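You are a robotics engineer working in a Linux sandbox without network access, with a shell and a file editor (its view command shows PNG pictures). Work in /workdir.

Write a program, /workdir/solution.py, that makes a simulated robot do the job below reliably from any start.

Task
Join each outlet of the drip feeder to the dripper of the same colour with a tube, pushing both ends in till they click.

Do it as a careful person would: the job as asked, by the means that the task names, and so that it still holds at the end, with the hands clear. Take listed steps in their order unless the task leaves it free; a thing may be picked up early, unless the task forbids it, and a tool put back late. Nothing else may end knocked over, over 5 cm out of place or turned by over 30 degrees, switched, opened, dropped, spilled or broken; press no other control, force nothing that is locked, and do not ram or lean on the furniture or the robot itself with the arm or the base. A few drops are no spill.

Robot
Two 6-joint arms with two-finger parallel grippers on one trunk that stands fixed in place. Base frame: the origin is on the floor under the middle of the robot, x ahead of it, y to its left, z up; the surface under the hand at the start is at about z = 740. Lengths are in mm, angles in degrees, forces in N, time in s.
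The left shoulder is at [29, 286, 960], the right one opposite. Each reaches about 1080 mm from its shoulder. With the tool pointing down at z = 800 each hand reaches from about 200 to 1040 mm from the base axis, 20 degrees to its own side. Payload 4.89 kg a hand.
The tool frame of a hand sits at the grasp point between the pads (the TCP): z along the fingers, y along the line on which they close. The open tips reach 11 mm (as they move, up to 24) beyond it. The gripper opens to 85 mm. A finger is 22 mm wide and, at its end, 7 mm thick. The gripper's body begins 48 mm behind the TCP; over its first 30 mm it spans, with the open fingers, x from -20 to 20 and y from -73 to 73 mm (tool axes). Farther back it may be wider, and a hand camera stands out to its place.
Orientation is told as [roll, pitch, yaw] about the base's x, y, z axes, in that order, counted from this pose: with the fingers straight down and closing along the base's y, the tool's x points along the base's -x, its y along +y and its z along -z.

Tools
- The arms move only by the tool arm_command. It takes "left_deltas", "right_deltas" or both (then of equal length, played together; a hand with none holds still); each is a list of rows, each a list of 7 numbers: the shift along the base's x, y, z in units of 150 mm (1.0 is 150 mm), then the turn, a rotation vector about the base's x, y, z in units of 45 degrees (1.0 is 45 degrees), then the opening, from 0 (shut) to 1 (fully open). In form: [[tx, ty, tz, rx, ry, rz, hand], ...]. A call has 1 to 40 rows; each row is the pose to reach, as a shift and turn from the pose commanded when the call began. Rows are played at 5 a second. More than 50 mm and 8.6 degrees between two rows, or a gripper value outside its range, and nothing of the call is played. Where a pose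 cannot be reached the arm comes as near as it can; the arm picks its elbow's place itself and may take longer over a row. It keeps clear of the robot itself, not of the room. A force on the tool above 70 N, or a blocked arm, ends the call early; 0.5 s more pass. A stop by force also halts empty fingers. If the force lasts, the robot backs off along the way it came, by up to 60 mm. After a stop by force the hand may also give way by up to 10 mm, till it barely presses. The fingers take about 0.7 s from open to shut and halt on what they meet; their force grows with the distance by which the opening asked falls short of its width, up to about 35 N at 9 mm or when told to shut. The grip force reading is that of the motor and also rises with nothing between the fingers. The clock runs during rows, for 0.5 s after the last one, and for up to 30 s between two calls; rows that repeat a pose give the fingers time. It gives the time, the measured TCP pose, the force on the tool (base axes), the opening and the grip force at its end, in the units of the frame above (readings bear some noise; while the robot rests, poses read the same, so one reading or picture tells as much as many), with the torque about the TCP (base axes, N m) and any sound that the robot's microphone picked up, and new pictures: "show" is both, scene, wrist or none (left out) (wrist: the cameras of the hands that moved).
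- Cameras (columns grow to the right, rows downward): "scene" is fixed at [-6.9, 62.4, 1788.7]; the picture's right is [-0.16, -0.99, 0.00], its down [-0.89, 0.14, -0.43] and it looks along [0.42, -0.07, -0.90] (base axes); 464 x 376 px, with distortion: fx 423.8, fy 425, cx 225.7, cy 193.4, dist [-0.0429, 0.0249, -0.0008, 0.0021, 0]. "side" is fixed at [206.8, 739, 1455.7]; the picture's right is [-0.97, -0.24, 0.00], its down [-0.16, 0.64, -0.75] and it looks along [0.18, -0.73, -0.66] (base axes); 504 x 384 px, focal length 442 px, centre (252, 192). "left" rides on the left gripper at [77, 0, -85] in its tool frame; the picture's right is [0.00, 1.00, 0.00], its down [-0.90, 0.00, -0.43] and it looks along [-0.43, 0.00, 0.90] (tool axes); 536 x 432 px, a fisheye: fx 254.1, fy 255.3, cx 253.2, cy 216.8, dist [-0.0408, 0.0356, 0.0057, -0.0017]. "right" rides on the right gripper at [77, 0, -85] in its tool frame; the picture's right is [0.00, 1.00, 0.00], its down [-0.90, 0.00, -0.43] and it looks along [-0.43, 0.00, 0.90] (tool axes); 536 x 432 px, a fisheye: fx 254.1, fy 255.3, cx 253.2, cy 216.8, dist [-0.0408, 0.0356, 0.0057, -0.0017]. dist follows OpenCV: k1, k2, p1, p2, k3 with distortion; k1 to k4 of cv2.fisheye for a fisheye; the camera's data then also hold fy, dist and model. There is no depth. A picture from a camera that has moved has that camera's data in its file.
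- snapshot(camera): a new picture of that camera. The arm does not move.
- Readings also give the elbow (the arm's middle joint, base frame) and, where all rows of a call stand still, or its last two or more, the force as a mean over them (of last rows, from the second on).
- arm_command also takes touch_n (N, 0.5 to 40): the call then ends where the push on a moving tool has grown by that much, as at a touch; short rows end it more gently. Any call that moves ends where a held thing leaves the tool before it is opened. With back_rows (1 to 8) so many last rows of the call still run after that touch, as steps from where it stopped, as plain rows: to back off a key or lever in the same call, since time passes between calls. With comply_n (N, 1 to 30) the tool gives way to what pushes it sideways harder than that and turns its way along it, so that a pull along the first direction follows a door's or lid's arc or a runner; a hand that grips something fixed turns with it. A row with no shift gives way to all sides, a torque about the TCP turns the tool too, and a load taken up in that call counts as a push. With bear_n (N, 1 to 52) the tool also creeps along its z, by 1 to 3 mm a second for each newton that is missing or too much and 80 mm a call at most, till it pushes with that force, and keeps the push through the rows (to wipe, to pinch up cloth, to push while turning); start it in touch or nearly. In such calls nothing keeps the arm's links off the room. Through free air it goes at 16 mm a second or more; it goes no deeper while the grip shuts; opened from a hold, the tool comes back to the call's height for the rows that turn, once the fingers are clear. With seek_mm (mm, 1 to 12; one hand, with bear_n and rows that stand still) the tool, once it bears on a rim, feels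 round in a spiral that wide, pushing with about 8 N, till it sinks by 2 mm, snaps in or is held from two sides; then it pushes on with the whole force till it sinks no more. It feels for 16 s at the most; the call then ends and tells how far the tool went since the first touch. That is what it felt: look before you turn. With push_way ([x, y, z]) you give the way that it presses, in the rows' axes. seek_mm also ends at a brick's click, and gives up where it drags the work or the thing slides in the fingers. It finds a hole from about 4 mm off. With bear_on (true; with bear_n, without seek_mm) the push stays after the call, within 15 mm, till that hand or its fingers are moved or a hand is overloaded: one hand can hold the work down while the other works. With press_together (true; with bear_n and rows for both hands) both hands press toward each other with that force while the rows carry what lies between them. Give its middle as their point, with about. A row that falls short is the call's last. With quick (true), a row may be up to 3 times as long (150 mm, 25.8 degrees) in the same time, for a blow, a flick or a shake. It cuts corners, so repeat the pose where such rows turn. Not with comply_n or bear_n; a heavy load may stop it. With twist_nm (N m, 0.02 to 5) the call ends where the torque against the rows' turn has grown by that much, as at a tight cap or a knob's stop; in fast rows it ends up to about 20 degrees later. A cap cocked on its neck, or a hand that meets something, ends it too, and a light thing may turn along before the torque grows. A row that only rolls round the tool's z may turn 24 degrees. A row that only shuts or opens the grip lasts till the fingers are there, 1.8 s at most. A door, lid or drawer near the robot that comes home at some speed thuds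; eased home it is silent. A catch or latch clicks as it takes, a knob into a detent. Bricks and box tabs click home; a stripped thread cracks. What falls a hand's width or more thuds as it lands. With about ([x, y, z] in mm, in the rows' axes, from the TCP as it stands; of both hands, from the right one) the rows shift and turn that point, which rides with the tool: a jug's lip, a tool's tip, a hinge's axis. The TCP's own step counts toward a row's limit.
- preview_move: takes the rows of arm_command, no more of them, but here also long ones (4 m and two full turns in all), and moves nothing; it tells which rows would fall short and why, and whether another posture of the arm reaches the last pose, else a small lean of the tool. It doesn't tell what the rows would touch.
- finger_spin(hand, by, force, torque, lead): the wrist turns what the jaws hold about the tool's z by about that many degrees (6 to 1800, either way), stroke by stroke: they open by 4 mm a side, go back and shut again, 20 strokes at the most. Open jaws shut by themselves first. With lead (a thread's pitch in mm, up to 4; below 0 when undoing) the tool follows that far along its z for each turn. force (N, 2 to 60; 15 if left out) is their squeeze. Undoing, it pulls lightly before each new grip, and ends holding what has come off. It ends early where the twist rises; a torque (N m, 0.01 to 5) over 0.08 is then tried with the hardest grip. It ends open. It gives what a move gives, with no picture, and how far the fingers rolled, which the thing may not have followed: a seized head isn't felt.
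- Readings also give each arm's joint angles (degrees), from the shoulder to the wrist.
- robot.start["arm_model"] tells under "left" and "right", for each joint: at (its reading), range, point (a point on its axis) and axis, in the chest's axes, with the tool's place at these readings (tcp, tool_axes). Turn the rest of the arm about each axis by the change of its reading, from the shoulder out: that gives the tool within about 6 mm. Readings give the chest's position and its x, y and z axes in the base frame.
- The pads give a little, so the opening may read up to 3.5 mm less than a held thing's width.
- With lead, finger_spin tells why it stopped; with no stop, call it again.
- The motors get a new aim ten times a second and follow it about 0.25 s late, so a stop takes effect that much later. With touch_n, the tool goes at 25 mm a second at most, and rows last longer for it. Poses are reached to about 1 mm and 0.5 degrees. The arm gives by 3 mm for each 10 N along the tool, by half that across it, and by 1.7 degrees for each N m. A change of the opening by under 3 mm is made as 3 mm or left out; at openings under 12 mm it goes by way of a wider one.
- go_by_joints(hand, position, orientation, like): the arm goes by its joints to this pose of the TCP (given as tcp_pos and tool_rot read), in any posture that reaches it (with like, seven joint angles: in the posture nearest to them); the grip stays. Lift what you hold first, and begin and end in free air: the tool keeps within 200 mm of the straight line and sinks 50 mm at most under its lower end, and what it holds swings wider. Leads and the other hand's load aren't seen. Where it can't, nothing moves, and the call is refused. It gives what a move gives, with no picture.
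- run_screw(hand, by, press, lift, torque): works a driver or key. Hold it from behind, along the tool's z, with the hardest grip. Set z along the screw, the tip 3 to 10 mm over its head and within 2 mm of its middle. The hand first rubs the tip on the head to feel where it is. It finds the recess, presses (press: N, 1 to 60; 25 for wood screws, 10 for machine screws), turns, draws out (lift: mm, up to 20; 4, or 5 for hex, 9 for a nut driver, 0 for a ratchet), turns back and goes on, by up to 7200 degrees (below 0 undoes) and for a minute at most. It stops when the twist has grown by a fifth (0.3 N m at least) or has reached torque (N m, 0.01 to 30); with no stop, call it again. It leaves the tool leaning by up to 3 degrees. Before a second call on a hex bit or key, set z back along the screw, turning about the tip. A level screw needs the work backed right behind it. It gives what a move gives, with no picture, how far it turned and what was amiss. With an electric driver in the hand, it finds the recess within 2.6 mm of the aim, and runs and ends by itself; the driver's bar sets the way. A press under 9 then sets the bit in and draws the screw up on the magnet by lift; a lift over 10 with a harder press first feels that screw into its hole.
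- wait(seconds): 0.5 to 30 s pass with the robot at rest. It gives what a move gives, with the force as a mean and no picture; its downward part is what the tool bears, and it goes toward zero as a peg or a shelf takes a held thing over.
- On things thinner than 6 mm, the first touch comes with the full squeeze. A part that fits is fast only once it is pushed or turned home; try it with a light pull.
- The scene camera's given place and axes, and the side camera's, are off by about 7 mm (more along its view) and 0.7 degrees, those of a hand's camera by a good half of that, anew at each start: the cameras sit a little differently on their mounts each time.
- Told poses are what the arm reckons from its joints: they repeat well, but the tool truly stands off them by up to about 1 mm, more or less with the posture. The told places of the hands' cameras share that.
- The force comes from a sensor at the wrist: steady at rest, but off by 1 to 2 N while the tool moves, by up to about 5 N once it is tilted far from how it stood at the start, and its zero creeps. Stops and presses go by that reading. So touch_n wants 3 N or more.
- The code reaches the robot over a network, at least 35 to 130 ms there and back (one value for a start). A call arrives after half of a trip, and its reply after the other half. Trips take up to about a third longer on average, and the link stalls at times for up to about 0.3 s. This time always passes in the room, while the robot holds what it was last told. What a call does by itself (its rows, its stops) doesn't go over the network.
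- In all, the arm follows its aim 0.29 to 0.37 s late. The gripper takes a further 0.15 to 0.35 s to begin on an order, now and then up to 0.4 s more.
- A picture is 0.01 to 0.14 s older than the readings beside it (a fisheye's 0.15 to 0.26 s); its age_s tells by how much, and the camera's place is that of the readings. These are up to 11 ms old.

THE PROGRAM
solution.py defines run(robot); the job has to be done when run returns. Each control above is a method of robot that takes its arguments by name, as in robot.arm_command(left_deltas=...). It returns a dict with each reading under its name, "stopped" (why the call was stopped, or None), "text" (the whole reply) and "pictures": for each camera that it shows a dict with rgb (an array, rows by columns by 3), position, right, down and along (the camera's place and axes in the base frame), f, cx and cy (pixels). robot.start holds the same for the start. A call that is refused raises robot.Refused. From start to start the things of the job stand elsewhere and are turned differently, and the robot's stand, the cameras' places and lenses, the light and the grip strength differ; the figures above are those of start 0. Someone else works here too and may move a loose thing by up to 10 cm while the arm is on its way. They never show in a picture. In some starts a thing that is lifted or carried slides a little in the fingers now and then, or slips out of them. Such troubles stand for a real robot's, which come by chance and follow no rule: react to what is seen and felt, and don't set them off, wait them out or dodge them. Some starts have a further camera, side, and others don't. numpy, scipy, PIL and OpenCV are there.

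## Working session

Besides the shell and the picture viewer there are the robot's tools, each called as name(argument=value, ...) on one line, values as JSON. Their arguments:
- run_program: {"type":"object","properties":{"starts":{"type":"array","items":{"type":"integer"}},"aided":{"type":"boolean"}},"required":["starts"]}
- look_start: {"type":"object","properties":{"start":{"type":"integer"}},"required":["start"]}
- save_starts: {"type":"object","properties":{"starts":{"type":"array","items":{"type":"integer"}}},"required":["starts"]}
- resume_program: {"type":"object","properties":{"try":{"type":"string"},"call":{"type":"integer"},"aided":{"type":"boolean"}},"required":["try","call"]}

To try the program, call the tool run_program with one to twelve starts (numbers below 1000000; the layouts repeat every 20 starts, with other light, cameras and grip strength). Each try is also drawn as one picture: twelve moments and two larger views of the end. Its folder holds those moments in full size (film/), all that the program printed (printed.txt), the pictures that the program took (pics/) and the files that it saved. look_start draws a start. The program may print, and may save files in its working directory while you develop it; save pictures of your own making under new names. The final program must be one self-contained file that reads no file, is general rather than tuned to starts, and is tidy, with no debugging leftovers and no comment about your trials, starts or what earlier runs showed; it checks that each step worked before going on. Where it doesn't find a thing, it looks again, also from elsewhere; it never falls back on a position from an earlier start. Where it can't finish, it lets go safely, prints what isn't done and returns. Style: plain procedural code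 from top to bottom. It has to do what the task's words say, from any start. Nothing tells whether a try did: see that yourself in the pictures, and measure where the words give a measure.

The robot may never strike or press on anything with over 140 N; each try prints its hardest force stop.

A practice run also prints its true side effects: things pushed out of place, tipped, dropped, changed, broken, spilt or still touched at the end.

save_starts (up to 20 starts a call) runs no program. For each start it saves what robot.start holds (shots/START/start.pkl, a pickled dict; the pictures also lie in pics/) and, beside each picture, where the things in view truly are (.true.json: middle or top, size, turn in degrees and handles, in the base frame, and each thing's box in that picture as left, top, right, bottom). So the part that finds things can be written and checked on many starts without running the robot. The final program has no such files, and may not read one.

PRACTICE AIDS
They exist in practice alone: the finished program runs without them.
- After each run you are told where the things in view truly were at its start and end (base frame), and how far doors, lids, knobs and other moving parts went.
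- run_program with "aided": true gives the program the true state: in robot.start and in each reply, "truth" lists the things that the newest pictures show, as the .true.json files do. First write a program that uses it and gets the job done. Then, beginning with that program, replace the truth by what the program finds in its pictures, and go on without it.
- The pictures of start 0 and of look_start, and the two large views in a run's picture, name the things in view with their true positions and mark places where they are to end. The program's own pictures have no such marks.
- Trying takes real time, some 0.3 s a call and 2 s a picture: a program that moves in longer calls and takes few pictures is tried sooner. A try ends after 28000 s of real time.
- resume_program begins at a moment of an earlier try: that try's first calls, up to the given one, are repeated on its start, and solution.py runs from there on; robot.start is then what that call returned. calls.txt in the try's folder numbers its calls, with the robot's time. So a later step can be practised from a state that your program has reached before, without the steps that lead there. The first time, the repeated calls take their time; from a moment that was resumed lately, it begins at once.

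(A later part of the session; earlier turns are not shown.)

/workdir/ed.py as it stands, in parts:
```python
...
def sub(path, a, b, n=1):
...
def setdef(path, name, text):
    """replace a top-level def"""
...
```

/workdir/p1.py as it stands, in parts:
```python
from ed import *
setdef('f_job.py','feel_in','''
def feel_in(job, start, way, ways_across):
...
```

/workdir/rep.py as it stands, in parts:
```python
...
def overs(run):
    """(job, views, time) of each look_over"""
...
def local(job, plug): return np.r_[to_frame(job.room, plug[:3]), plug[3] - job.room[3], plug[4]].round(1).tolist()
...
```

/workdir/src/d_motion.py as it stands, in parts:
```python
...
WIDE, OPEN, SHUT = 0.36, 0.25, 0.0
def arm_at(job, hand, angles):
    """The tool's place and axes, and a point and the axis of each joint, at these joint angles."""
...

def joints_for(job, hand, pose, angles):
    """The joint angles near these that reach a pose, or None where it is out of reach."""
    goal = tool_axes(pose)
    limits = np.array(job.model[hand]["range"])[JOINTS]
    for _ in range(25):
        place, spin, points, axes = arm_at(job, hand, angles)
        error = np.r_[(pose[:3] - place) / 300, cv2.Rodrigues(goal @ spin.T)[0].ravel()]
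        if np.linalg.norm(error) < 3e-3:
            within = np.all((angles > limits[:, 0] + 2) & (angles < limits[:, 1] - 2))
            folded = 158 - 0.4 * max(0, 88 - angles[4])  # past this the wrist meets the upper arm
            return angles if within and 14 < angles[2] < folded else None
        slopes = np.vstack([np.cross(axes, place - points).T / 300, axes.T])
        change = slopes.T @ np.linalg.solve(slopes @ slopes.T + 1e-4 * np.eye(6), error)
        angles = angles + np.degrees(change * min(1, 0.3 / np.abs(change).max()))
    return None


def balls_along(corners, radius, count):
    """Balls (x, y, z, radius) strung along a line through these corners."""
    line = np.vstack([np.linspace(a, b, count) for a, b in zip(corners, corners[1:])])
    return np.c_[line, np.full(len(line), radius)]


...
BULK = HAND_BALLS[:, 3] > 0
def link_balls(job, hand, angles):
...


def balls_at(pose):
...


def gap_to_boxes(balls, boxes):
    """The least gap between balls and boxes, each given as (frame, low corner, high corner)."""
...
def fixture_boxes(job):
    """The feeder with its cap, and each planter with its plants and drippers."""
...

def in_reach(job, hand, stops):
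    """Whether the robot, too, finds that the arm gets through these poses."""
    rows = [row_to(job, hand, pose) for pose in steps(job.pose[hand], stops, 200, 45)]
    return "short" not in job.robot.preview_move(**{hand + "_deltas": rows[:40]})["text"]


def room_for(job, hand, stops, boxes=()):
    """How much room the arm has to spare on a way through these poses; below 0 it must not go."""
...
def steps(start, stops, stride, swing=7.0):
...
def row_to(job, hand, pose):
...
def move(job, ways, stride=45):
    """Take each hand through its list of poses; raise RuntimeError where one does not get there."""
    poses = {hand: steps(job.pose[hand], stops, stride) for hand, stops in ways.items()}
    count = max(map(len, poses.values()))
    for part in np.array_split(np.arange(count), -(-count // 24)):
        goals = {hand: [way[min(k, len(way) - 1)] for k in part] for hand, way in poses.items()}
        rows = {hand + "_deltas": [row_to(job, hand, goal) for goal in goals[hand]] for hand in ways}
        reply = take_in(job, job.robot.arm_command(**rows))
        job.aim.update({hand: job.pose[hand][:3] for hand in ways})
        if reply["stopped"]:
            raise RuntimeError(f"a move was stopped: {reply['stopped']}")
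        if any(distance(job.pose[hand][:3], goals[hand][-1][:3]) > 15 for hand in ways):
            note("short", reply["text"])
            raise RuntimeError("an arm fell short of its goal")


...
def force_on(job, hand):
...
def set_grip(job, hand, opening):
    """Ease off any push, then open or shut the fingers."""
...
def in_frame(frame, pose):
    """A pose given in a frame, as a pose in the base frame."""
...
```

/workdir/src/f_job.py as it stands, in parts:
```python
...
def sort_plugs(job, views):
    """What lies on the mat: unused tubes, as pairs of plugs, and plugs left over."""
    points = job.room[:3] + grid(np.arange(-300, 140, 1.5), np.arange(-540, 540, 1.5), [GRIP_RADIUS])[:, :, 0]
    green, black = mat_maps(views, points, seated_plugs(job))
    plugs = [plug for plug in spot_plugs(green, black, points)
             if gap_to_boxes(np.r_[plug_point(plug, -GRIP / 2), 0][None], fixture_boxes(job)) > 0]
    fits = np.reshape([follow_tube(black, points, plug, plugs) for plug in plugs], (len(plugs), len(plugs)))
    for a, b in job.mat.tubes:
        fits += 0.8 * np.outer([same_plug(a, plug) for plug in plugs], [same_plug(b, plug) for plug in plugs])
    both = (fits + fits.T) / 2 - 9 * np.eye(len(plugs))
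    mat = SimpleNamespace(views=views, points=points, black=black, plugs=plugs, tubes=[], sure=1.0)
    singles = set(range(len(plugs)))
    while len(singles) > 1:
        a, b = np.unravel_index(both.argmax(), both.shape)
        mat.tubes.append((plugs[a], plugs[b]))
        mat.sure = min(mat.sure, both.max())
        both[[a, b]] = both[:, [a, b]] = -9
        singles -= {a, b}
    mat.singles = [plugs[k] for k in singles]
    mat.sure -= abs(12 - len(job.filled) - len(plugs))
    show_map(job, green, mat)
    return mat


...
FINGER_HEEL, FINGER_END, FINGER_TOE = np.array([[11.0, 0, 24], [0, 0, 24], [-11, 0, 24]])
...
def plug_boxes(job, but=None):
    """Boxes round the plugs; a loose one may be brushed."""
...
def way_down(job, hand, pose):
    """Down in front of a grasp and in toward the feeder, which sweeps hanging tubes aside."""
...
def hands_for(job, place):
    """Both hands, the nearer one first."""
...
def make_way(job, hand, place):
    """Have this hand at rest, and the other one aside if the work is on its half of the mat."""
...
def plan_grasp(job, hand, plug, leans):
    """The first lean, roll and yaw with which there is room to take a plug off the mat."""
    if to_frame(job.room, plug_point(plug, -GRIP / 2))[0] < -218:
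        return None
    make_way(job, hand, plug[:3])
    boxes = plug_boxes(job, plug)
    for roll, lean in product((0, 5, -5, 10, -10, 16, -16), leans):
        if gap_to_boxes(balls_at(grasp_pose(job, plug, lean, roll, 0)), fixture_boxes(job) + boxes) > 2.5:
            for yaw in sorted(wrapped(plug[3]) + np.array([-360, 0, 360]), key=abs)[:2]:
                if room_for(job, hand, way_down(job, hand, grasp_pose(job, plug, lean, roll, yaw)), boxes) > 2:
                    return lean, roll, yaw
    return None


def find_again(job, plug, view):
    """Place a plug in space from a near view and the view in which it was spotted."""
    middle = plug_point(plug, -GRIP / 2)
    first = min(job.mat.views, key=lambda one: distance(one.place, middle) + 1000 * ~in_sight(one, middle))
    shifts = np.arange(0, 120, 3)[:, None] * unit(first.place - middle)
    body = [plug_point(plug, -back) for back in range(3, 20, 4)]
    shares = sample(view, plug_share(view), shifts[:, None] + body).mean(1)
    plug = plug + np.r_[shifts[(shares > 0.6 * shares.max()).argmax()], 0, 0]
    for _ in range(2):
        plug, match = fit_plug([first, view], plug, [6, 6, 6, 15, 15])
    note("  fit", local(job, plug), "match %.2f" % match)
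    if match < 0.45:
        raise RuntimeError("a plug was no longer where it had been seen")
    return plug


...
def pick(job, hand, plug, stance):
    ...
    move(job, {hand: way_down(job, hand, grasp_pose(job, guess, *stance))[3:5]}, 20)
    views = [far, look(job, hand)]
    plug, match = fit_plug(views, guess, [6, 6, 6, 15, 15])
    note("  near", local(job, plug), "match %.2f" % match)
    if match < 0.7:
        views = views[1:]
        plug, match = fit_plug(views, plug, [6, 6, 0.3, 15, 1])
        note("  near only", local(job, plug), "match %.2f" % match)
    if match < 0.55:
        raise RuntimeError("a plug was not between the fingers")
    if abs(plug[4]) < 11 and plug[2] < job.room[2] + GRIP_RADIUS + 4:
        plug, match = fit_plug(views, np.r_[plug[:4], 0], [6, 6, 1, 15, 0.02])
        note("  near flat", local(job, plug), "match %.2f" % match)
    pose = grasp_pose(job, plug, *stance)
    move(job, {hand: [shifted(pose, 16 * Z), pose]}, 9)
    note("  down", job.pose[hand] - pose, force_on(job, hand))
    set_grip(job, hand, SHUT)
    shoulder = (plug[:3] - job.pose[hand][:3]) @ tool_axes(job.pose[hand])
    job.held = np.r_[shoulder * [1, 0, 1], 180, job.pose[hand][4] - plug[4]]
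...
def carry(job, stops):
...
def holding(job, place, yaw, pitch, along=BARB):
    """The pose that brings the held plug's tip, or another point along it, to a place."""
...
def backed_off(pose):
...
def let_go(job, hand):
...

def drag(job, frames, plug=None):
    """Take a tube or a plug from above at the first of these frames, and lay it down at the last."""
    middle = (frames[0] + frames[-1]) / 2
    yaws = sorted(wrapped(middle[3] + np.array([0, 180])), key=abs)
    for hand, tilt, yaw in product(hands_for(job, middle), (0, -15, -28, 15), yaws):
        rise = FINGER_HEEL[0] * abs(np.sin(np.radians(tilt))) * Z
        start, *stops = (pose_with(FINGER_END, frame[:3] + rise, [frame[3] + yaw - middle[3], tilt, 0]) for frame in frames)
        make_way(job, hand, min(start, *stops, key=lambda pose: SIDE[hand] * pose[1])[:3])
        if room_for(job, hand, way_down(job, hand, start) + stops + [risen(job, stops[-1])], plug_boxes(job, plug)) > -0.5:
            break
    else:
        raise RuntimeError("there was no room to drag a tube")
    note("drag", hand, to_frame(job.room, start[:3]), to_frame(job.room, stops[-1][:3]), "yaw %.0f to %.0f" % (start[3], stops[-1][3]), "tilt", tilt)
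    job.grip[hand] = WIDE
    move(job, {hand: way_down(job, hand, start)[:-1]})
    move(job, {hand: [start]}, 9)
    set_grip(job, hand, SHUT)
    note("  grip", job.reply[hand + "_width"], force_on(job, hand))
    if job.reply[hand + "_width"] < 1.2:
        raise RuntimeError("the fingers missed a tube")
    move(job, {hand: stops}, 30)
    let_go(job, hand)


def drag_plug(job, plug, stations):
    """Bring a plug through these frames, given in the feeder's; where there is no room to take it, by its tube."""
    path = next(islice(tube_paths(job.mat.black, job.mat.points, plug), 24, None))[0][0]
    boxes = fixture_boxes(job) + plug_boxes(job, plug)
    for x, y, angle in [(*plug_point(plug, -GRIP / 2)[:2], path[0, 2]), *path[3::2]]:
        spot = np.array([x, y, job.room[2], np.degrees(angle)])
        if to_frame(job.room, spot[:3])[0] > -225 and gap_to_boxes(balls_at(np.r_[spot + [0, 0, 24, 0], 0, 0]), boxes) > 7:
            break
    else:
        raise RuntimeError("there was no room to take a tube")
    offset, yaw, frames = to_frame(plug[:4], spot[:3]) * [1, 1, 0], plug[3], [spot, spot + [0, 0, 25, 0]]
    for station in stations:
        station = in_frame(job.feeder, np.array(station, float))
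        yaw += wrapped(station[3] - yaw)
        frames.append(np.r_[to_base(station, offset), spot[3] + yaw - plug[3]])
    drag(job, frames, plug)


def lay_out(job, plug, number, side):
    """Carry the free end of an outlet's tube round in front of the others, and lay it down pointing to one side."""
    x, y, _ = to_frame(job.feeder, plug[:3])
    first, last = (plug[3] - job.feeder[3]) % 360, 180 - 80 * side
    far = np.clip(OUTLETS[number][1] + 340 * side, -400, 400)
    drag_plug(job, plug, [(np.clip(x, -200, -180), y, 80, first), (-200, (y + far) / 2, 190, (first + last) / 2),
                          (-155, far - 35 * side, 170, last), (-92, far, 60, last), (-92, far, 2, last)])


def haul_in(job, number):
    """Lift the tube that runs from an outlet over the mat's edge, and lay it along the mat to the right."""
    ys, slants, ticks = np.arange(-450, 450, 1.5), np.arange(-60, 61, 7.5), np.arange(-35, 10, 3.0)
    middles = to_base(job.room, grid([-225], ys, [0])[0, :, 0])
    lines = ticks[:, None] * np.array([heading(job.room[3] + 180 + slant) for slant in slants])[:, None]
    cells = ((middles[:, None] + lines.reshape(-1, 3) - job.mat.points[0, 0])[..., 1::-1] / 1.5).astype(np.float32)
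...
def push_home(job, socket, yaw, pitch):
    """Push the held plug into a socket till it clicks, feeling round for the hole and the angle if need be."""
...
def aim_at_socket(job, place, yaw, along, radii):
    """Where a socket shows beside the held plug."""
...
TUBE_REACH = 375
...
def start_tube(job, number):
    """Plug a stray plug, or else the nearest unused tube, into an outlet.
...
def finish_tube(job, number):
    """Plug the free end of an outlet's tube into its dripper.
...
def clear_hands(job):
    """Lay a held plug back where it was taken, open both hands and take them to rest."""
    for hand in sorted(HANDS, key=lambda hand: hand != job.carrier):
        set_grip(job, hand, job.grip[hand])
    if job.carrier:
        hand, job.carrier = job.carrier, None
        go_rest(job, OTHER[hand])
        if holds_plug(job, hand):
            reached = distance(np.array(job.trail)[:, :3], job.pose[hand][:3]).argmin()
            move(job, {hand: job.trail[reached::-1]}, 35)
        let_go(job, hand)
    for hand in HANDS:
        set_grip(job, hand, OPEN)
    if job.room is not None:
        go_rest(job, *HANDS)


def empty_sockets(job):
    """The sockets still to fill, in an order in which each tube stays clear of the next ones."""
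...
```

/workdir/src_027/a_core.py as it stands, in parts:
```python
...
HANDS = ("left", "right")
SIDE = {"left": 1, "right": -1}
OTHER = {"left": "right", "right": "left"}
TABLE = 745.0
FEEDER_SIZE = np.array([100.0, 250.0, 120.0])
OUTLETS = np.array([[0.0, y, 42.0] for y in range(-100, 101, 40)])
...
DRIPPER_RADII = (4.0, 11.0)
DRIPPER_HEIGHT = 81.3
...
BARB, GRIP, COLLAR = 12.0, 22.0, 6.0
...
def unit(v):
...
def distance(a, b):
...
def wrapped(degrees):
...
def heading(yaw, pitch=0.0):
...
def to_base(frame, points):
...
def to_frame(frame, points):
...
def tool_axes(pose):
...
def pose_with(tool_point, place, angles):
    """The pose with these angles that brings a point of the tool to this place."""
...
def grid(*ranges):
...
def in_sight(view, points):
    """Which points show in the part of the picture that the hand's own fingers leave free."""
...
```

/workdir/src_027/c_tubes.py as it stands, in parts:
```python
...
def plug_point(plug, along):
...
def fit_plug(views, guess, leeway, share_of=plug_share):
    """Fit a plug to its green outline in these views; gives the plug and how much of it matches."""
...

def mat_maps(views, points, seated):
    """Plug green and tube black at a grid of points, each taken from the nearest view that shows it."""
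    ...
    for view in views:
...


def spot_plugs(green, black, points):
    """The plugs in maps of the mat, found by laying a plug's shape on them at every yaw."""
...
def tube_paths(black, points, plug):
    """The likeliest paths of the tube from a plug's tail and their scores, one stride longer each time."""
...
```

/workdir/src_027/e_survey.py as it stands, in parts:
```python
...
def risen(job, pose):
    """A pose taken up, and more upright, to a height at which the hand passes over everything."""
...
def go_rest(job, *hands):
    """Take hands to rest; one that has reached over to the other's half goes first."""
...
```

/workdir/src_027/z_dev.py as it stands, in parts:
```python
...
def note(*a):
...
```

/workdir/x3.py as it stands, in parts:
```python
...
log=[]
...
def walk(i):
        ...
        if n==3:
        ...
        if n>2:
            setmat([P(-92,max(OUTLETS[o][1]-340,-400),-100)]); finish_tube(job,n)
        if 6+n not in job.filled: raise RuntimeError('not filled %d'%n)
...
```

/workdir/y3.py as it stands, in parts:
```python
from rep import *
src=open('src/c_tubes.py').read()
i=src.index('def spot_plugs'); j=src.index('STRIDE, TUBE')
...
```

View /workdir/v/a.png

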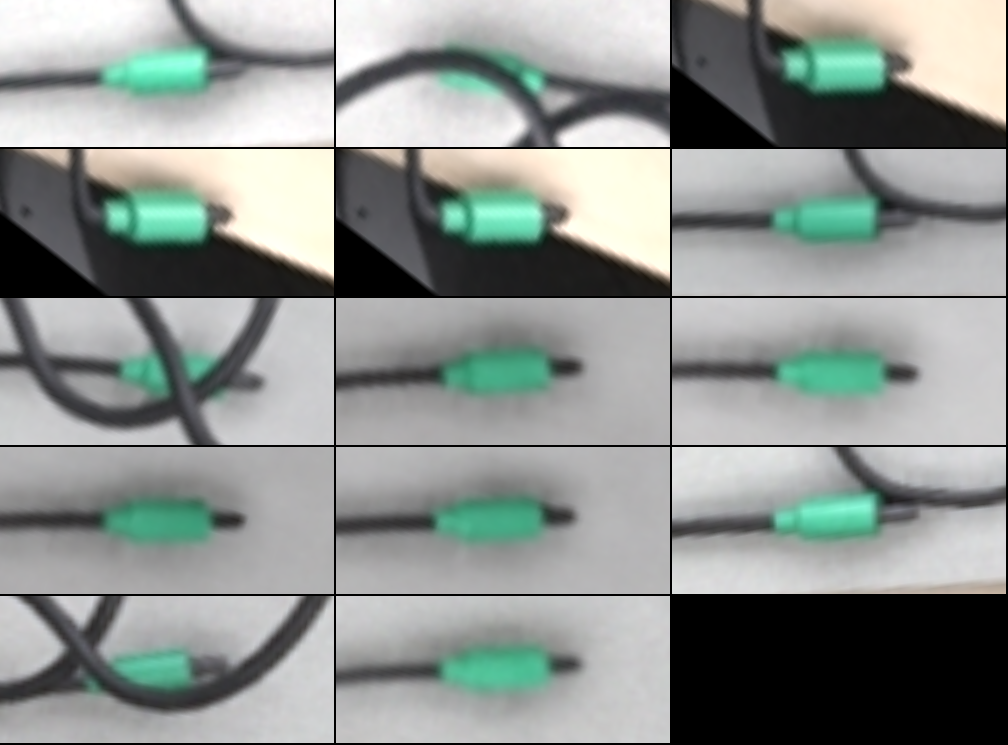

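```bash
cd /workdir && python3 - <<'E'
from ed import *
sub('c_tubes.py','''def mat_maps(''','''def nearest_view(views, point):
    return min(views, key=lambda view: distance(view.place, point) + 1000 * ~in_sight(view, point))


def turned_round(plug):
    return np.r_[plug_point(plug, -GRIP - 2), plug[3] + 180, -plug[4]]


def fit_either_way(views, guess):
    """Fit a plug that lies on the mat, turned round if its collar shows at the other end."""
    view = nearest_view(views, plug_point(guess, -GRIP / 2))
    straight, turned = (fit_plug([view], plug, [6, 6, 0.02, 15, 0.02]) for plug in (guess, turned_round(guess)))
    return turned if turned[1] > straight[1] + 0.01 else straight


def mat_maps(''')
sub('f_job.py','''    plugs = [plug for plug in spot_plugs(green, black, points)
             if gap_to_boxes(np.r_[plug_point(plug, -GRIP / 2), 0][None], fixture_boxes(job)) > 0]
''','''    found = [fit_either_way(views, plug) for plug in spot_plugs(green, black, points)
             if gap_to_boxes(np.r_[plug_point(plug, -GRIP / 2), 0][None], fixture_boxes(job)) > 0]
    plugs = [plug for plug, _ in found]
''')
sub('f_job.py','''plugs=plugs, tubes=[], sure=1.0)''','''plugs=plugs, tubes=[])
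    mat.sure = min([match + 0.06 for _, match in found], default=1.0)''')
sub('f_job.py','''    first = min(job.mat.views, key=lambda one: distance(one.place, middle) + 1000 * ~in_sight(one, middle))
''','''    first = nearest_view(job.mat.views, middle)
''')
sub('f_job.py','''    if match < 0.55:
        raise RuntimeError("a plug was not between the fingers")
''','''    if match < 0.55 or fit_plug(views, turned_round(plug), [6, 6, 1, 15, 1])[1] > match + 0.02:
        raise RuntimeError("a plug did not lie between the fingers as it had been seen")
''')
sub('d_motion.py','''            return angles if within and 14 < angles[2] < folded else None
''','''            behind = points[2, 0] < -60 and SIDE[hand] * points[2, 1] < 255  # the elbow would meet the trunk
            return angles if within and 14 < angles[2] < folded and not behind else None
''')
setdef('d_motion.py','in_reach','''
def in_reach(job, hand, stops):
    """Whether the robot, too, finds that the arm gets through these poses."""
    poses = steps(job.pose[hand], stops, 30)
    rows = [row_to(job, hand, part[-1]) for part in np.array_split(np.array(poses), min(len(poses), 40))]
    return "short" not in job.robot.preview_move(**{hand + "_deltas": rows})["text"]
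''')
E
cat > y5.py <<'E'
from rep import *
import x3
dev.note=print
real=dev.room_for
def detail(job,hand,stops,boxes=()):
    r0=real(job,hand,stops,boxes)
    if r0>0: return r0
    angles, other = job.joints[hand], OTHER[hand]
    others = np.vstack([link_balls(job, other, job.joints[other]), balls_at(job.pose[other])[BULK]])
    fixtures = fixture_boxes(job)+list(boxes)
    bounds = [(job.room, [-330, -2000, -500], [2000, 2000, 0]), (np.zeros(4), [-2000, -2000, 0], [2000, job.wall, 2000])]
    for pose in steps(job.pose[hand], stops, 60, 12):
        a = joints_for(job, hand, pose, angles); L=np.r_[to_frame(job.room,pose[:3]),pose[3:]].round()
        if a is None: print(hand,'unreach',L,angles.round()); return r0
        angles=a
        tool, links = balls_at(pose), link_balls(job, hand, angles)
        bulk = np.vstack([links, tool[BULK]])
        between = distance(bulk[:, None, :3], others[:, :3]) - bulk[:, 3:] - others[:, 3]
        r=np.array([gap_to_boxes(tool, fixtures), gap_to_boxes(bulk, bounds),gap_to_boxes(links, fixtures) - 10, between.min() - 20])
        if r.min()<0: print(hand,L,r.round(),angles.round()); return r0
    return r0
dev.room_for=detail
exec(open('src/c_tubes.py').read(),vars(dev))
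if __name__=='__main__':
  for job,views,t in overs(sys.argv[1]):
    if abs(t-float(sys.argv[2]))<3:
        job.mat=sort_plugs(job,views); job.f=0; job.tubegrip=False
        print([local(job,p) for p in job.mat.singles],job.mat.sure)
        go_rest(job,*HANDS)
        s=empty_sockets(job)[0]
        start_tube(job,s) if s<6 else finish_tube(job,s-6)
E
OMP_NUM_THREADS=1 python3 y5.py 029_start70 734; OMP_NUM_THREADS=1 python3 y5.py 029_start70 663;  OMP_NUM_THREADS=1 python3 y5.py 029_start83 677
```

```text
[[-271.1, -72.1, 6.5, 66.4, -0.0]] 0.8627478217361606
right unreach [-223. -139.   46.  -20.    0.    0.] [ -9. -19. 158. 139.  90.  11.]
right unreach [-214. -145.  216. -188.    0.    0.] [-10. -35. 140. 105.  90. 165.]
right unreach [-205. -245.  200.  152.  -15.    0.] [ -24.  -42.  149.  121.   94. -166.]
right unreach [-220. -142.  218. -188.  -14.    0.] [-14. -48. 147. 112.  86. 163.]
right unreach [-208. -243.  201.  152.  -28.    0.] [ -18.  -48.  156.  135.   99. -162.]
right unreach [-188. -162.  226. -143.  -20.    0.] [-31. -44. 144. 103.  72. 101.]
right unreach [-228. -136.  111.  -20.   15.    0.] [ -4. -44. 156. 126.  94.  15.]
right unreach [-209. -147.  218. -188.   14.    0.] [ -8. -23. 132.  95.  92. 169.]
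left unreach [-174. -210.  205.  120.    0.    0.] [ 60.  55.  36.  91.  90. 170.]
left unreach [-200. -247.  198.  -28.    0.    0.] [63. 63. 22. 85. 90. 24.]
left unreach [-176. -206.  207.  120.  -15.    0.] [ 59.  44.  61. 119.  87. 169.]
left unreach [-141. -166.  216. -103.  -15.    0.] [ 61.  60.  26.  76. 102. -52.]
left unreach [-177. -203.  207.  120.  -28.    0.] [ 58.  39.  75. 142.  84. 169.]
left unreach [-147. -163.  192. -125.  -28.    0.] [ 66.  60.  32.  82. 116. -67.]
left unreach [-141. -166.  216.   77.   15.    0.] [ 61.  60.  26.  76. 102. 128.]
left unreach [-182. -294.  123.   -6.   15.    0.] [ 68.  70.  17.  94. 103.  61.]
[[-145.3, 213.6, 6.5, 71.7, 0.0]] 0.7237950508315159
drag right [-148.75  203.15   24.  ] [ -90.09 -349.17   26.  ] yaw -105 to 84 tilt 0
  grip 12.9 [0 0 0]
[[-113.1, -360.8, 6.5, -108.3, -0.0]] 0.9527965861998189
pick [-113.13 -360.77    6.5 ] right 32.0 0.0 -109.0
right unreach [-181. -310.  156.  -92.  -10.    0.] [-29. -49. 154. 104.  89.  72.]
right unreach [-178. -311.  151.  -95.   -6.    0.] [-26. -47. 154. 107.  91.  76.]
right unreach [-178. -311.  151.  -93.   -6.    0.] [-26. -47. 154. 107.  91.  75.]
right unreach [-179. -311.  151.  -91.   -6.    0.] [-26. -47. 154. 107.  91.  74.]
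right unreach [-179. -311.  151.  -89.   -6.    0.] [-26. -47. 154. 107.  91.  73.]
right unreach [-177. -312.  149.  -91.   -3.    0.] [-24. -46. 154. 109.  92.  76.]
right unreach [-177. -312.  149.  -90.   -3.    0.] [-24. -46. 154. 109.  92.  75.]
right unreach [-178. -312.  149.  -88.   -3.    0.] [-24. -46. 154. 109.  92.  74.]
right unreach [-178. -312.  149.  -87.   -3.    0.] [-24. -46. 154. 109.  92.  74.]
right unreach [-180. -312.  151.  -80.   -6.    0.] [-29. -49. 154. 104.  89.  60.]
right unreach [-180. -312.  151.  -78.   -6.    0.] [-29. -49. 154. 104.  89.  59.]
right unreach [-180. -312.  151.  -76.   -6.    0.] [-29. -49. 154. 104.  89.  57.]
right unreach [-179. -312.  150.  -79.   -4.    0.] [-28. -49. 154. 105.  90.  61.]
right unreach [-179. -313.  150.  -77.   -4.    0.] [-28. -49. 154. 105.  90.  60.]
right unreach [-178. -313.  148.  -77.   -2.    0.] [-26. -48. 154. 107.  91.  61.]
dripper 5 yaw -52.5 room -100 height 55Traceback (most recent call last):
  File "/workdir/y5.py", line 31, in <module>
    start_tube(job,s) if s<6 else finish_tube(job,s-6)
                                  ~~~~~~~~~~~^^^^^^^^^
  File "<string>", line 1288, in finish_tube
  File "<string>", line 1047, in lay_out
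  File "<string>", line 1039, in drag_plug
  File "<string>", line 1011, in drag
RuntimeError: there was no room to drag a tube
Traceback (most recent call last):
  File "/workdir/y5.py", line 31, in <module>
    start_tube(job,s) if s<6 else finish_tube(job,s-6)
                                  ~~~~~~~~~~~^^^^^^^^^
  File "<string>", line 1290, in finish_tube
  File "<string>", line 1238, in plug_into_dripper
RuntimeError: there was no room to carry a plug to its dripper
```

```bash
cd /workdir && python3 - <<'E'
from ed import *
setdef('f_job.py','drag','''
def drag(job, frames, plug=None):
    """Take a tube or a plug at the first of these frames and lay it down at the last; tells if there was room to."""
    middle = (frames[0] + frames[-1]) / 2
    yaws = sorted(wrapped(middle[3] + np.array([0, 180])), key=abs)
    for hand, tilt, yaw in product(hands_for(job, middle), (0, -15, -28, 15), yaws):
        rise = FINGER_HEEL[0] * abs(np.sin(np.radians(tilt))) * Z
        start, *stops = (pose_with(FINGER_END, frame[:3] + rise, [frame[3] + yaw - middle[3], tilt, 0]) for frame in frames)
        make_way(job, hand, min(start, *stops, key=lambda pose: SIDE[hand] * pose[1])[:3])
        if room_for(job, hand, way_down(job, hand, start) + stops + [risen(job, stops[-1])], plug_boxes(job, plug)) > -0.5:
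            break
    else:
        return False
    note("drag", hand, to_frame(job.room, start[:3]), to_frame(job.room, stops[-1][:3]), "yaw %.0f to %.0f" % (start[3], stops[-1][3]), "tilt", tilt)
    job.grip[hand] = WIDE
    move(job, {hand: way_down(job, hand, start)[:-1]})
    move(job, {hand: [start]}, 9)
    set_grip(job, hand, SHUT)
    note("  grip", job.reply[hand + "_width"], force_on(job, hand))
    if job.reply[hand + "_width"] < 1.2:
        raise RuntimeError("the fingers missed a tube")
    move(job, {hand: stops}, 30)
    let_go(job, hand)
    return True
''')
setdef('f_job.py','drag_plug','''
def drag_plug(job, plug, stations):
    """Bring a plug through these frames, given in the feeder's; where there is no room to take it, by its tube."""
    path = next(islice(tube_paths(job.mat.black, job.mat.points, plug), 24, None))[0][0]
    boxes = fixture_boxes(job) + plug_boxes(job, plug)
    spots = [np.array([x, y, job.room[2], np.degrees(angle)])
             for x, y, angle in [(*plug_point(plug, -GRIP / 2)[:2], path[0, 2]), *path[3::2]]]
    spots = [spot for spot in spots if to_frame(job.room, spot[:3])[0] > -225
             and gap_to_boxes(balls_at(np.r_[spot + [0, 0, 24, 0], 0, 0]), boxes) > 7]
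    for spot in spots[::3]:
        offset, yaw, frames = to_frame(plug[:4], spot[:3]) * [1, 1, 0], plug[3], [spot, spot + [0, 0, 25, 0]]
        for station in stations:
            station = in_frame(job.feeder, np.array(station, float))
            yaw += wrapped(station[3] - yaw)
            frames.append(np.r_[to_base(station, offset), spot[3] + yaw - plug[3]])
        if drag(job, frames, plug):
            return
    raise RuntimeError("there was no room to drag a tube")
''')
setdef('f_job.py','lay_out','''
def lay_out(job, plug, number, side):
    """Carry the free end of an outlet's tube round in front of the others, and lay it down pointing to one side.

    One that lies off the mat is only drawn onto it.
    """
    x, y, _ = to_frame(job.feeder, plug[:3])
    first, last = (plug[3] - job.feeder[3]) % 360, 180 - 80 * side
    if x < MAT_EDGE:
        return drag_plug(job, plug, [(-170, y, lift, first) for lift in (45, 2)])
    far = np.clip(OUTLETS[number][1] + 340 * side, -400, 400)
    drag_plug(job, plug, [(np.clip(x, -200, -180), y, 80, first), (-200, (y + far) / 2, 190, (first + last) / 2),
                          (-155, far - 35 * side, 170, last), (-92, far, 60, last), (-92, far, 2, last)])
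''')
setdef('f_job.py','haul_in','''
def tube_crossing(job, x):
    """The frame at which a tube best shows to cross a line along the mat, or None."""
    ys, slants, ticks = np.arange(-450, 450, 1.5), np.arange(-60, 61, 7.5), np.arange(-30, 16, 3.0)
    middles = to_base(job.room, grid([x], ys, [0])[0, :, 0])
    lines = ticks[:, None] * np.array([heading(job.room[3] + 180 + slant) for slant in slants])[:, None]
    cells = ((middles[:, None] + lines.reshape(-1, 3) - job.mat.points[0, 0])[..., 1::-1] / 1.5).astype(np.float32)
    darkness = np.minimum(cv2.remap(job.mat.black, cells, None, cv2.INTER_LINEAR) / 0.6, 1)
    darkness = darkness.reshape(len(ys), len(slants), -1).mean(-1)
    place, slant = np.unravel_index(darkness.argmax(), darkness.shape)
    note("overhang", ys[place], slants[slant], "dark %.2f" % darkness.max())
    return np.r_[middles[place], job.room[3] + 180 + slants[slant]] if darkness.max() > 0.6 else None


def haul_in(job, number):
    """Lift the tube that runs from an outlet over the mat's edge, and lay it along the mat to the right."""
    anchor, yaw = to_base(job.feeder, OUTLETS[number] - (GRIP + COLLAR) * X), job.room[3] + 180
    for x in (-222, -200, -180):
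        start = tube_crossing(job, x)
        if start is None:
            raise RuntimeError("the free end of a tube was not seen")
        slack = 0.93 * distance(start[:3], anchor)
        high, wide = (to_base(np.r_[anchor, job.room[3]], slack * unit(np.array(way))) for way in ([-3, -2, 10], [-5, -8, 4]))
        down = to_base(np.r_[anchor[:2], job.room[2:]], [-90, -np.sqrt(slack ** 2 - 80 ** 2), 2])
        if drag(job, [start, start + [0, 0, 40, 0], np.r_[high, yaw + 60], np.r_[wide, yaw + 90], np.r_[down, yaw + 85]]):
            return
    raise RuntimeError("there was no room to haul in a tube")
''')
sub('f_job.py','[0] < -218:','[0] < MAT_EDGE:')
sub('a_core.py','FEEDER_SIZE =','MAT_EDGE = -218.0\nFEEDER_SIZE =')
setdef('f_job.py','plug_into_dripper','''
def plan_to_dripper(job, number, swing):
    """The roomiest way to a dripper that swings this far out in front of it: its room, poses and last yaw."""
    hand, pose, dripper = job.carrier, job.pose[job.carrier], job.drippers[number]
    anchor = to_base(job.feeder, OUTLETS[job.outlet_for[number]] - 30 * X)
    rope = np.sqrt(max(TUBE_REACH ** 2 - distance(anchor[:2], dripper[:2]) ** 2, 0))
    height = np.clip(anchor[2] + rope - BARB - GRIP - COLLAR - dripper[2], 35, 110)
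    x, y, _ = to_frame(job.room, pose[:3] + tool_axes(pose) @ job.held[:3])
    lifted = to_base(job.room, [min(x, 50 - swing), y, DRIPPER_HEIGHT + height - 20])
    wide, front = (dripper + height * Z - out * heading(job.room[3]) for out in (swing, 110))
    lifted, wide, front = (anchor + (place - anchor) * min(1, (TUBE_REACH - 30) / distance(place, anchor))
                           for place in (lifted, wide, front))
    boxes, plans = plug_boxes(job), [(-100, [], 0)]
    for yaw in np.arange(-60, 61, 7.5):
        end = holding(job, dripper - 10 * Z, yaw, -90)
        if gap_to_boxes(balls_at(end), fixture_boxes(job) + boxes) > 3:
            way = [holding(job, lifted, pose[3], -25, 0), holding(job, wide, (pose[3] + yaw) / 2, -50),
                   holding(job, front, yaw, -70), holding(job, dripper + height * Z, yaw, -90),
                   holding(job, dripper + 35 * Z, yaw, -90)]
            plans.append((room_for(job, hand, way + [end, backed_off(end), risen(job, backed_off(end))], boxes), way, yaw))
    return max(plans, key=lambda plan: min(plan[0], 8) - abs(plan[2] - 55 * SIDE[hand]) / 40)


def plug_into_dripper(job, number):
    """Carry the held plug round and over the other tubes as far as its own allows, and push it home from above."""
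    hand = job.carrier
    crowded = any(6 + other in job.filled for other in range(6) if other // 3 == number // 3)
    for swing in (240, 200, 165, 130) if crowded else (130,):
        room, way, yaw = plan_to_dripper(job, number, swing)
        if room > 2:
            break
    else:
        raise RuntimeError("there was no room to carry a plug to its dripper")
    note("dripper", number, "yaw", yaw, "room %.0f swing %.0f" % (room, swing))
    carry(job, way)
    push_home(job, aim_at_socket(job, job.drippers[number], yaw, heading(yaw), DRIPPER_RADII), yaw, -90)
    job.filled.add(6 + number)
    let_go(job, hand)
''')
E
export OMP_NUM_THREADS=1; python3 y5.py 029_start70 734 | tail -12;  python3 y5.py 029_start83 677 | grep -v unreach;  sed -i 's/P(-92,max(OUTLETS\[o\]\[1\]-340,-400),-100)/P(-115,{3:-397,4:-423,5:-355}[n],-110)/' x3.py; (python3 x3.py 3 16 17 14 8 9 > a.txt &  python3 x3.py 2 10 13 6 4 19 > b.txt; wait); cat a.txt b.txt | sed 's/drag right[^|]*tilt 0 |/./g; s/pick \[[^]]*\]//g'
```

```text
[[-271.1, -72.1, 6.5, 66.4, -0.0]] 0.8627478217361606
right unreach [-223. -139.   46.  -20.    0.    0.] [ -9. -19. 158. 139.  90.  11.]
right unreach [-223. -139.   46.  160.    0.    0.] [  -9.  -19.  158.  139.   90. -169.]
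drag right [-217.05 -141.36   26.03] [-115.94 -141.36   28.03] yaw -20 to -20 tilt -15
  grip 12.9 [0 0 0]
[[-113.1, -360.8, 6.5, -108.3, -0.0]] 0.9527965861998189
pick [-113.13 -360.77    6.5 ] right 32.0 0.0 -109.0
right [  54. -321.  127.   60.  -58.    0.] [ -3. 124.  52. 304.] [  8.  28. 104.  87. 132. -34.]
dripper 5 yaw 0.0 room 19 swing 200
3 ok 26s d2 52.5/12 swing 130 | d0 52.5/12 swing 240 | drag left [-148, -62, 26] [-89, -383, 28] -90 to 80 tilt -15 |  right 32.0 -5.0 -110.0 | d4 -37.5/12 swing 130 | drag right [-190, -191, 26] [-165, -50, 28] 90 to 90 tilt -15 | drag right [-173, 40, 26] [-89, -383, 28] -103 to 80 tilt -15 |  right 36.0 0.0 -110.0 | d3 -30.0/13 swing 240 | d1 30.0/13 swing 240 | .  right 32.0 0.0 -110.0 | d5 7.5/17 swing 200
16 ok 26s d2 52.5/12 swing 130 | d0 52.5/12 swing 240 | drag left [-148, -62, 26] [-89, -383, 28] -90 to 80 tilt -15 |  right 32.0 -5.0 -110.0 | d4 -30.0/13 swing 130 | drag right [-190, -191, 26] [-165, -50, 28] 90 to 90 tilt -15 | drag right [-173, 40, 26] [-89, -383, 28] -103 to 80 tilt -15 |  right 36.0 0.0 -110.0 | d3 -30.0/13 swing 240 | d1 30.0/14 swing 240 | .  right 32.0 0.0 -110.0 | d5 -7.5/17 swing 200
17 ok 25s d2 52.5/12 swing 130 | d0 52.5/12 swing 240 | drag left [-148, -62, 26] [-89, -383, 28] -89 to 81 tilt -15 |  right 36.0 0.0 -109.0 | d4 -22.5/14 swing 130 | drag right [-190, -191, 26] [-165, -50, 28] 91 to 91 tilt -15 | drag right [-173, 40, 26] [-89, -383, 28] -102 to 81 tilt -15 |  right 32.0 0.0 -109.0 | d3 -30.0/13 swing 240 | d1 30.0/14 swing 240 | .  right 32.0 0.0 -109.0 | d5 0.0/18 swing 200
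14 ok 22s d2 52.5/12 swing 130 | d0 52.5/12 swing 240 | .  right 32.0 0.0 -109.0 | d4 -15.0/16 swing 130 | drag right [-190, -191, 26] [-165, -50, 28] 91 to 91 tilt -15 | .  right 32.0 0.0 -109.0 | d3 -30.0/13 swing 240 | d1 30.0/14 swing 240 | .  right 32.0 0.0 -109.0 | d5 0.0/17 swing 240
8 ok 22s d2 52.5/12 swing 130 | d0 52.5/12 swing 240 | .  right 32.0 0.0 -113.0 | d4 -15.0/16 swing 130 | . .  right 32.0 0.0 -113.0 | d3 -37.5/10 swing 240 | d1 30.0/10 swing 240 | .  right 32.0 0.0 -113.0 | d5 0.0/17 swing 240
9 ok 19s d2 52.5/12 swing 130 | d0 52.5/12 swing 240 | .  right 32.0 0.0 -112.0 | d4 -22.5/15 swing 130 | . .  right 32.0 0.0 -112.0 | d3 -37.5/8 swing 240 | d1 30.0/12 swing 240 | .  right 32.0 0.0 -112.0 | d5 0.0/18 swing 240
2 ok 19s d2 52.5/12 swing 130 | d0 52.5/12 swing 240 | .  right 32.0 0.0 -112.0 | d4 -22.5/15 swing 130 | . .  right 32.0 0.0 -112.0 | d3 -37.5/8 swing 240 | d1 30.0/11 swing 240 | .  right 32.0 0.0 -112.0 | d5 0.0/18 swing 240
10 ok 21s d2 52.5/12 swing 130 | d0 52.5/12 swing 240 | .  right 32.0 0.0 -106.0 | d4 -22.5/14 swing 130 | drag right [-190, -191, 26] [-165, -50, 28] 94 to 94 tilt -15 | .  right 32.0 0.0 -106.0 | d3 -30.0/10 swing 240 | d1 37.5/10 swing 240 | .  right 32.0 0.0 -106.0 | d5 -7.5/8 swing 240
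13 ok 20s d2 52.5/12 swing 130 | d0 52.5/12 swing 240 | .  right 32.0 0.0 -107.0 | d4 -30.0/14 swing 130 | . .  right 32.0 0.0 -107.0 | d3 -30.0/10 swing 240 | d1 37.5/9 swing 240 | .  right 32.0 0.0 -107.0 | d5 -7.5/16 swing 240
6 ok 20s d2 52.5/11 swing 130 | d0 52.5/11 swing 240 | .  right 32.0 0.0 -116.0 | d4 -22.5/15 swing 130 | . .  right 32.0 0.0 -116.0 | d3 -37.5/12 swing 240 | d1 30.0/8 swing 240 | .  right 32.0 0.0 -116.0 | d5 -7.5/16 swing 240
4 ok 21s d2 52.5/12 swing 130 | d0 52.5/12 swing 240 | .  right 32.0 0.0 -107.0 | d4 -30.0/14 swing 130 | . .  right 32.0 0.0 -107.0 | d3 -30.0/10 swing 240 | d1 37.5/10 swing 240 | .  right 32.0 0.0 -107.0 | d5 -7.5/16 swing 240
19 ok 23s d2 52.5/12 swing 130 | d0 52.5/12 swing 240 | .  right 32.0 0.0 -108.0 | d4 -22.5/15 swing 130 | . .  right 32.0 0.0 -108.0 | d3 -30.0/12 swing 240 | d1 37.5/8 swing 240 | .  right 32.0 0.0 -108.0 | d5 0.0/18 swing 240
```

```bash
cd /workdir && cat > y6.py <<'E'
from x3 import *
real=dev.joints_for
src=open('src/d_motion.py').read().replace('< 255','< 100')
i=src.index('def joints_for'); exec(src[i:src.index('def balls_along')],vars(dev))
def mv2(job,ways,*a,**k):
    for h,s in ways.items():
        worst=(999,)
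        for p in steps(job.pose[h],s,20,6):
            q=dev.joints_for(job,h,p,job.joints[h])
            if q is None: print('unreach',np.r_[to_frame(job.room,p[:3]),p[3:]].round()); continue
            job.joints[h]=q; job.pose[h]=p; e=arm_at(job,h,q)[2][2]
            if e[0]<-60 and SIDE[h]*e[1]<worst[0]: worst=(SIDE[h]*e[1],e.round(),np.r_[to_frame(job.room,p[:3]),p[3:]].round(),q.round())
        job.aim[h]=job.pose[h][:3]
        if worst[0]<275: print(h,log[-1][:50],*worst[1:])
dev.move=mv2
np.set_printoptions(suppress=True,linewidth=200)
walk(int(sys.argv[1]))
E
export OMP_NUM_THREADS=1; python3 y6.py 3 | cut -c1-200
```

```text
right   grip 12.9 [0, 0, 0] [-184. -237. 1256.] [-153. -354.  194.   80.    0.    0.] [ -36.  -46.  146.  100.   90. -115.]
right   grip 12.9 [0, 0, 0] [-184. -237. 1256.] [-153. -354.  194.   80.    0.    0.] [ -36.  -46.  146.  100.   90. -115.]
right dripper 5 yaw -15.0 room 16 swing 240 [-179. -204. 1237.] [-185. -312.  155.  -73.  -12.    0.] [-41. -49. 151.  91.  83.  32.]
```

```bash
cd /workdir && sed -i 's/(-155, far - 35 \* side, 170, last)/(-135, far - 35 * side, 170, last)/' src/f_job.py && sed -i 's/points\[2, 1\] < 255/points[2, 1] < 248/' src/d_motion.py && sed -i "s/'< 255'/'< 248'/" y6.py && export OMP_NUM_THREADS=1 && python3 y6.py 3 | cut -c1-200; (python3 x3.py 3 > a.txt &  python3 x3.py 16 > b.txt; wait); cat a.txt b.txt | sed 's/drag right[^|]*tilt 0 |/./g; s/pick \[[^]]*\]//g'; python3 y3.py 2>/dev/null; cat > y7.py <<'E'
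from rep import *
import time
for run in sys.argv[1:]:
  for job,views,t in overs(run):
    t0=time.time(); m=sort_plugs(job,views); print(run,t,len(m.tubes),'%.2f'%m.sure,[local(job,p) for p in m.singles],'%.1fs'%(time.time()-t0))
E
python3 y7.py 029_start70 029_start83
```

```text
right   grip 12.9 [0, 0, 0] [-168. -268. 1285.] [-133. -354.  194.   80.    0.    0.] [ -32.  -40.  145.  105.   90. -112.]
right   grip 12.9 [0, 0, 0] [-168. -267. 1284.] [-133. -354.  194.   80.    0.    0.] [ -32.  -40.  145.  105.   90. -112.]
right dripper 5 yaw -15.0 room 16 swing 240 [-179. -204. 1237.] [-185. -312.  155.  -73.  -12.    0.] [-41. -49. 151.  91.  83.  32.]
3 ok 25s  left 15.0 -10.0 90.0 | outlet 3 50 55 |   hold [0, 0, 0] [75, 0, 125] -15 15 |  left 32.0 0.0 76.0 | d2 52.5/12 swing 130 |  left 15.0 0.0 90.0 | outlet 4 50 55 |   hold [0, 0, 0] [75, 40, 125] -15 15 |  left 32.0 0.0 90.0 | d0 52.5/12 swing 240 |  right 8.0 5.0 90.0 | outlet 0 50 55 |   hold [0, 0, 0] [75, -42, 125] -15 15 | .   grip 12.9 [0, 0, 0] |  right 32.0 -5.0 -110.0 | d4 -37.5/12 swing 130 | drag right [-190, -191, 26] [-165, -50, 28] 90 to 90 tilt -15 |   grip 12.9 [0, 0, 0] |  right 8.0 0.0 84.0 | outlet 1 50 55 |   hold [0, 0, 0] [75, -40, 125] -15 15 | .   grip 12.9 [0, 0, 0] |  right 36.0 0.0 -110.0 | d3 -30.0/13 swing 240 |  left 15.0 0.0 90.0 | outlet 5 50 55 |   hold [0, 0, 0] [75, 80, 125] -15 15 |  left 32.0 0.0 60.0 | d1 30.0/13 swing 240 |  left 25.0 0.0 90.0 | outlet 2 50 55 |   hold [0, 0, 0] [75, -40, 125] -15 15 | .   grip 12.9 [0, 0, 0] |  right 32.0 0.0 -110.0 | d5 -7.5/17 swing 200
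16 ok 24s  left 15.0 -10.0 90.0 | outlet 3 50 55 |   hold [0, 0, 0] [75, 0, 125] -15 15 |  left 32.0 0.0 76.0 | d2 52.5/12 swing 130 |  left 15.0 0.0 90.0 | outlet 4 50 55 |   hold [0, 0, 0] [75, 40, 125] -15 15 |  left 32.0 0.0 90.0 | d0 52.5/12 swing 240 |  right 15.0 5.0 90.0 | outlet 0 50 55 |   hold [0, 0, 0] [75, -42, 125] -15 15 | .   grip 12.9 [0, 0, 0] |  right 32.0 -5.0 -110.0 | d4 -30.0/13 swing 130 | drag right [-190, -191, 26] [-165, -50, 28] 90 to 90 tilt -15 |   grip 12.9 [0, 0, 0] |  right 8.0 0.0 84.0 | outlet 1 50 55 |   hold [0, 0, 0] [75, -40, 125] -15 15 | .   grip 12.9 [0, 0, 0] |  right 36.0 0.0 -110.0 | d3 -30.0/13 swing 240 |  left 15.0 0.0 90.0 | outlet 5 50 55 |   hold [0, 0, 0] [75, 80, 125] -15 15 |  left 32.0 0.0 60.0 | d1 30.0/14 swing 240 |  left 15.0 0.0 90.0 | outlet 2 50 55 |   hold [0, 0, 0] [75, -40, 125] -15 15 | .   grip 12.9 [0, 0, 0] |  right 32.0 0.0 -110.0 | d5 -7.5/17 swing 200
029_start70 64.9 6 0.90 [] 3.0s
029_start70 116.9 5 0.90 [[-101.7, 77.8, 6.5, 77.0, -0.0]] 2.5s
029_start70 164.2 5 0.90 [] 2.2s
029_start70 212.3 4 0.90 [[-197.9, 165.9, 6.5, 88.3, -0.0]] 1.6s
029_start70 255.0 4 0.91 [] 1.7s
029_start70 302.7 3 0.80 [[-145.9, -42.6, 6.5, 91.1, 0.0]] 1.3s
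029_start70 332.5 3 0.91 [[-121.5, -422.0, 6.5, -110.1, 0.0]] 1.6s
029_start70 388.2 3 0.90 [] 1.1s
029_start70 409.5 3 0.94 [] 1.2s
029_start70 454.2 2 0.94 [[-165.5, 57.1, 6.5, 77.7, -0.0]] 1.0s
029_start70 482.3 2 0.95 [[-111.7, -397.9, 6.5, -108.5, -0.0]] 1.1s
029_start70 523.6 2 0.94 [] 1.0s
029_start70 572.0 1 0.94 [[-112.0, 330.6, 6.5, 60.4, -0.0]] 0.7s
029_start70 615.2 1 0.96 [] 0.5s
029_start70 663.1 0 0.72 [[-145.3, 213.6, 6.5, 71.7, 0.0]] 0.4s
029_start70 734.8 0 0.86 [[-271.1, -72.1, 6.5, 66.4, -0.0]] 0.4s
029_start70 749.5 0 0.87 [[-270.9, -72.2, 6.5, 66.7, -0.0]] 0.4s
029_start70 763.4 0 0.87 [[-270.8, -72.3, 6.5, 65.9, -0.0]] 0.4s
029_start83 63.0 6 0.92 [] 2.5s
029_start83 110.3 5 0.91 [[-101.3, 79.7, 6.5, 77.5, -0.0]] 3.3s
029_start83 154.3 5 0.91 [] 2.5s
029_start83 201.6 4 0.91 [[-197.5, 167.3, 6.5, 88.7, -0.0]] 1.5s
029_start83 243.6 4 0.91 [] 2.0s
029_start83 289.9 3 0.81 [[-147.9, -44.9, 6.5, 92.0, -0.0]] 1.3s
029_start83 318.8 3 0.91 [[-130.8, -420.4, 6.5, -113.6, -0.0]] 1.3s
029_start83 364.4 3 0.91 [] 1.4s
029_start83 385.7 3 0.93 [] 1.1s
029_start83 427.4 2 0.95 [[-166.0, 56.1, 6.5, 78.4, -0.0]] 1.0s
029_start83 456.1 2 0.95 [[-109.4, -397.4, 6.5, -109.0, -0.0]] 1.1s
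029_start83 497.7 2 0.96 [] 1.0s
029_start83 545.8 1 0.94 [[-112.5, 332.1, 6.5, 61.0, -0.0]] 0.9s
029_start83 592.4 1 0.96 [] 0.6s
029_start83 639.8 0 0.71 [[-132.4, 181.2, 6.5, 60.6, -0.0]] 0.4s
029_start83 677.8 0 0.95 [[-113.1, -360.8, 6.5, -108.3, -0.0]] 0.4s
029_start83 714.3 0 0.95 [[-125.0, -355.8, 6.5, -111.3, -0.0]] 0.4s
029_start83 750.2 0 0.95 [[-129.8, -353.9, 6.5, -112.0, -0.0]] 0.4s
029_start83 786.2 0 0.94 [[-137.7, -351.0, 6.5, -114.5, -0.0]] 0.4s
```

```bash
cd /workdir && python3 - <<'E'
from ed import *
sub('d_motion.py','''        if any(distance(job.pose[hand][:3], goals[hand][-1][:3]) > 15 for hand in ways):
''','''        misses = np.array([job.pose[hand] - goals[hand][-1] for hand in ways])
        if np.abs(misses[:, :3]).max() > 15 or np.abs(misses[:, 3:]).max() > 5:
''')
sub('f_job.py','move(job, {hand: job.trail[reached::-1]}, 35)','move(job, {hand: job.trail[max(reached - 2, 0)::-1]}, 35)')
E
grep -n "def steps" -A8 src/d_motion.py; ./build.sh && python3 lint.py
```

```text
139:def steps(start, stops, stride, swing=7.0):
140-    poses = []
141-    for stop in stops:
142-        count = max(distance(start[:3], stop[:3]) / stride, distance(start[3:], stop[3:]) / swing)
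143-        poses += list(np.linspace(start, stop, int(count) + 2)[1:])
144-        start = stop
145-    return poses
146-
147-
1440 solution.py
unused: ['run', 'time', 'traceback', 'truth_held']
unused local truth_near {'job'}
```

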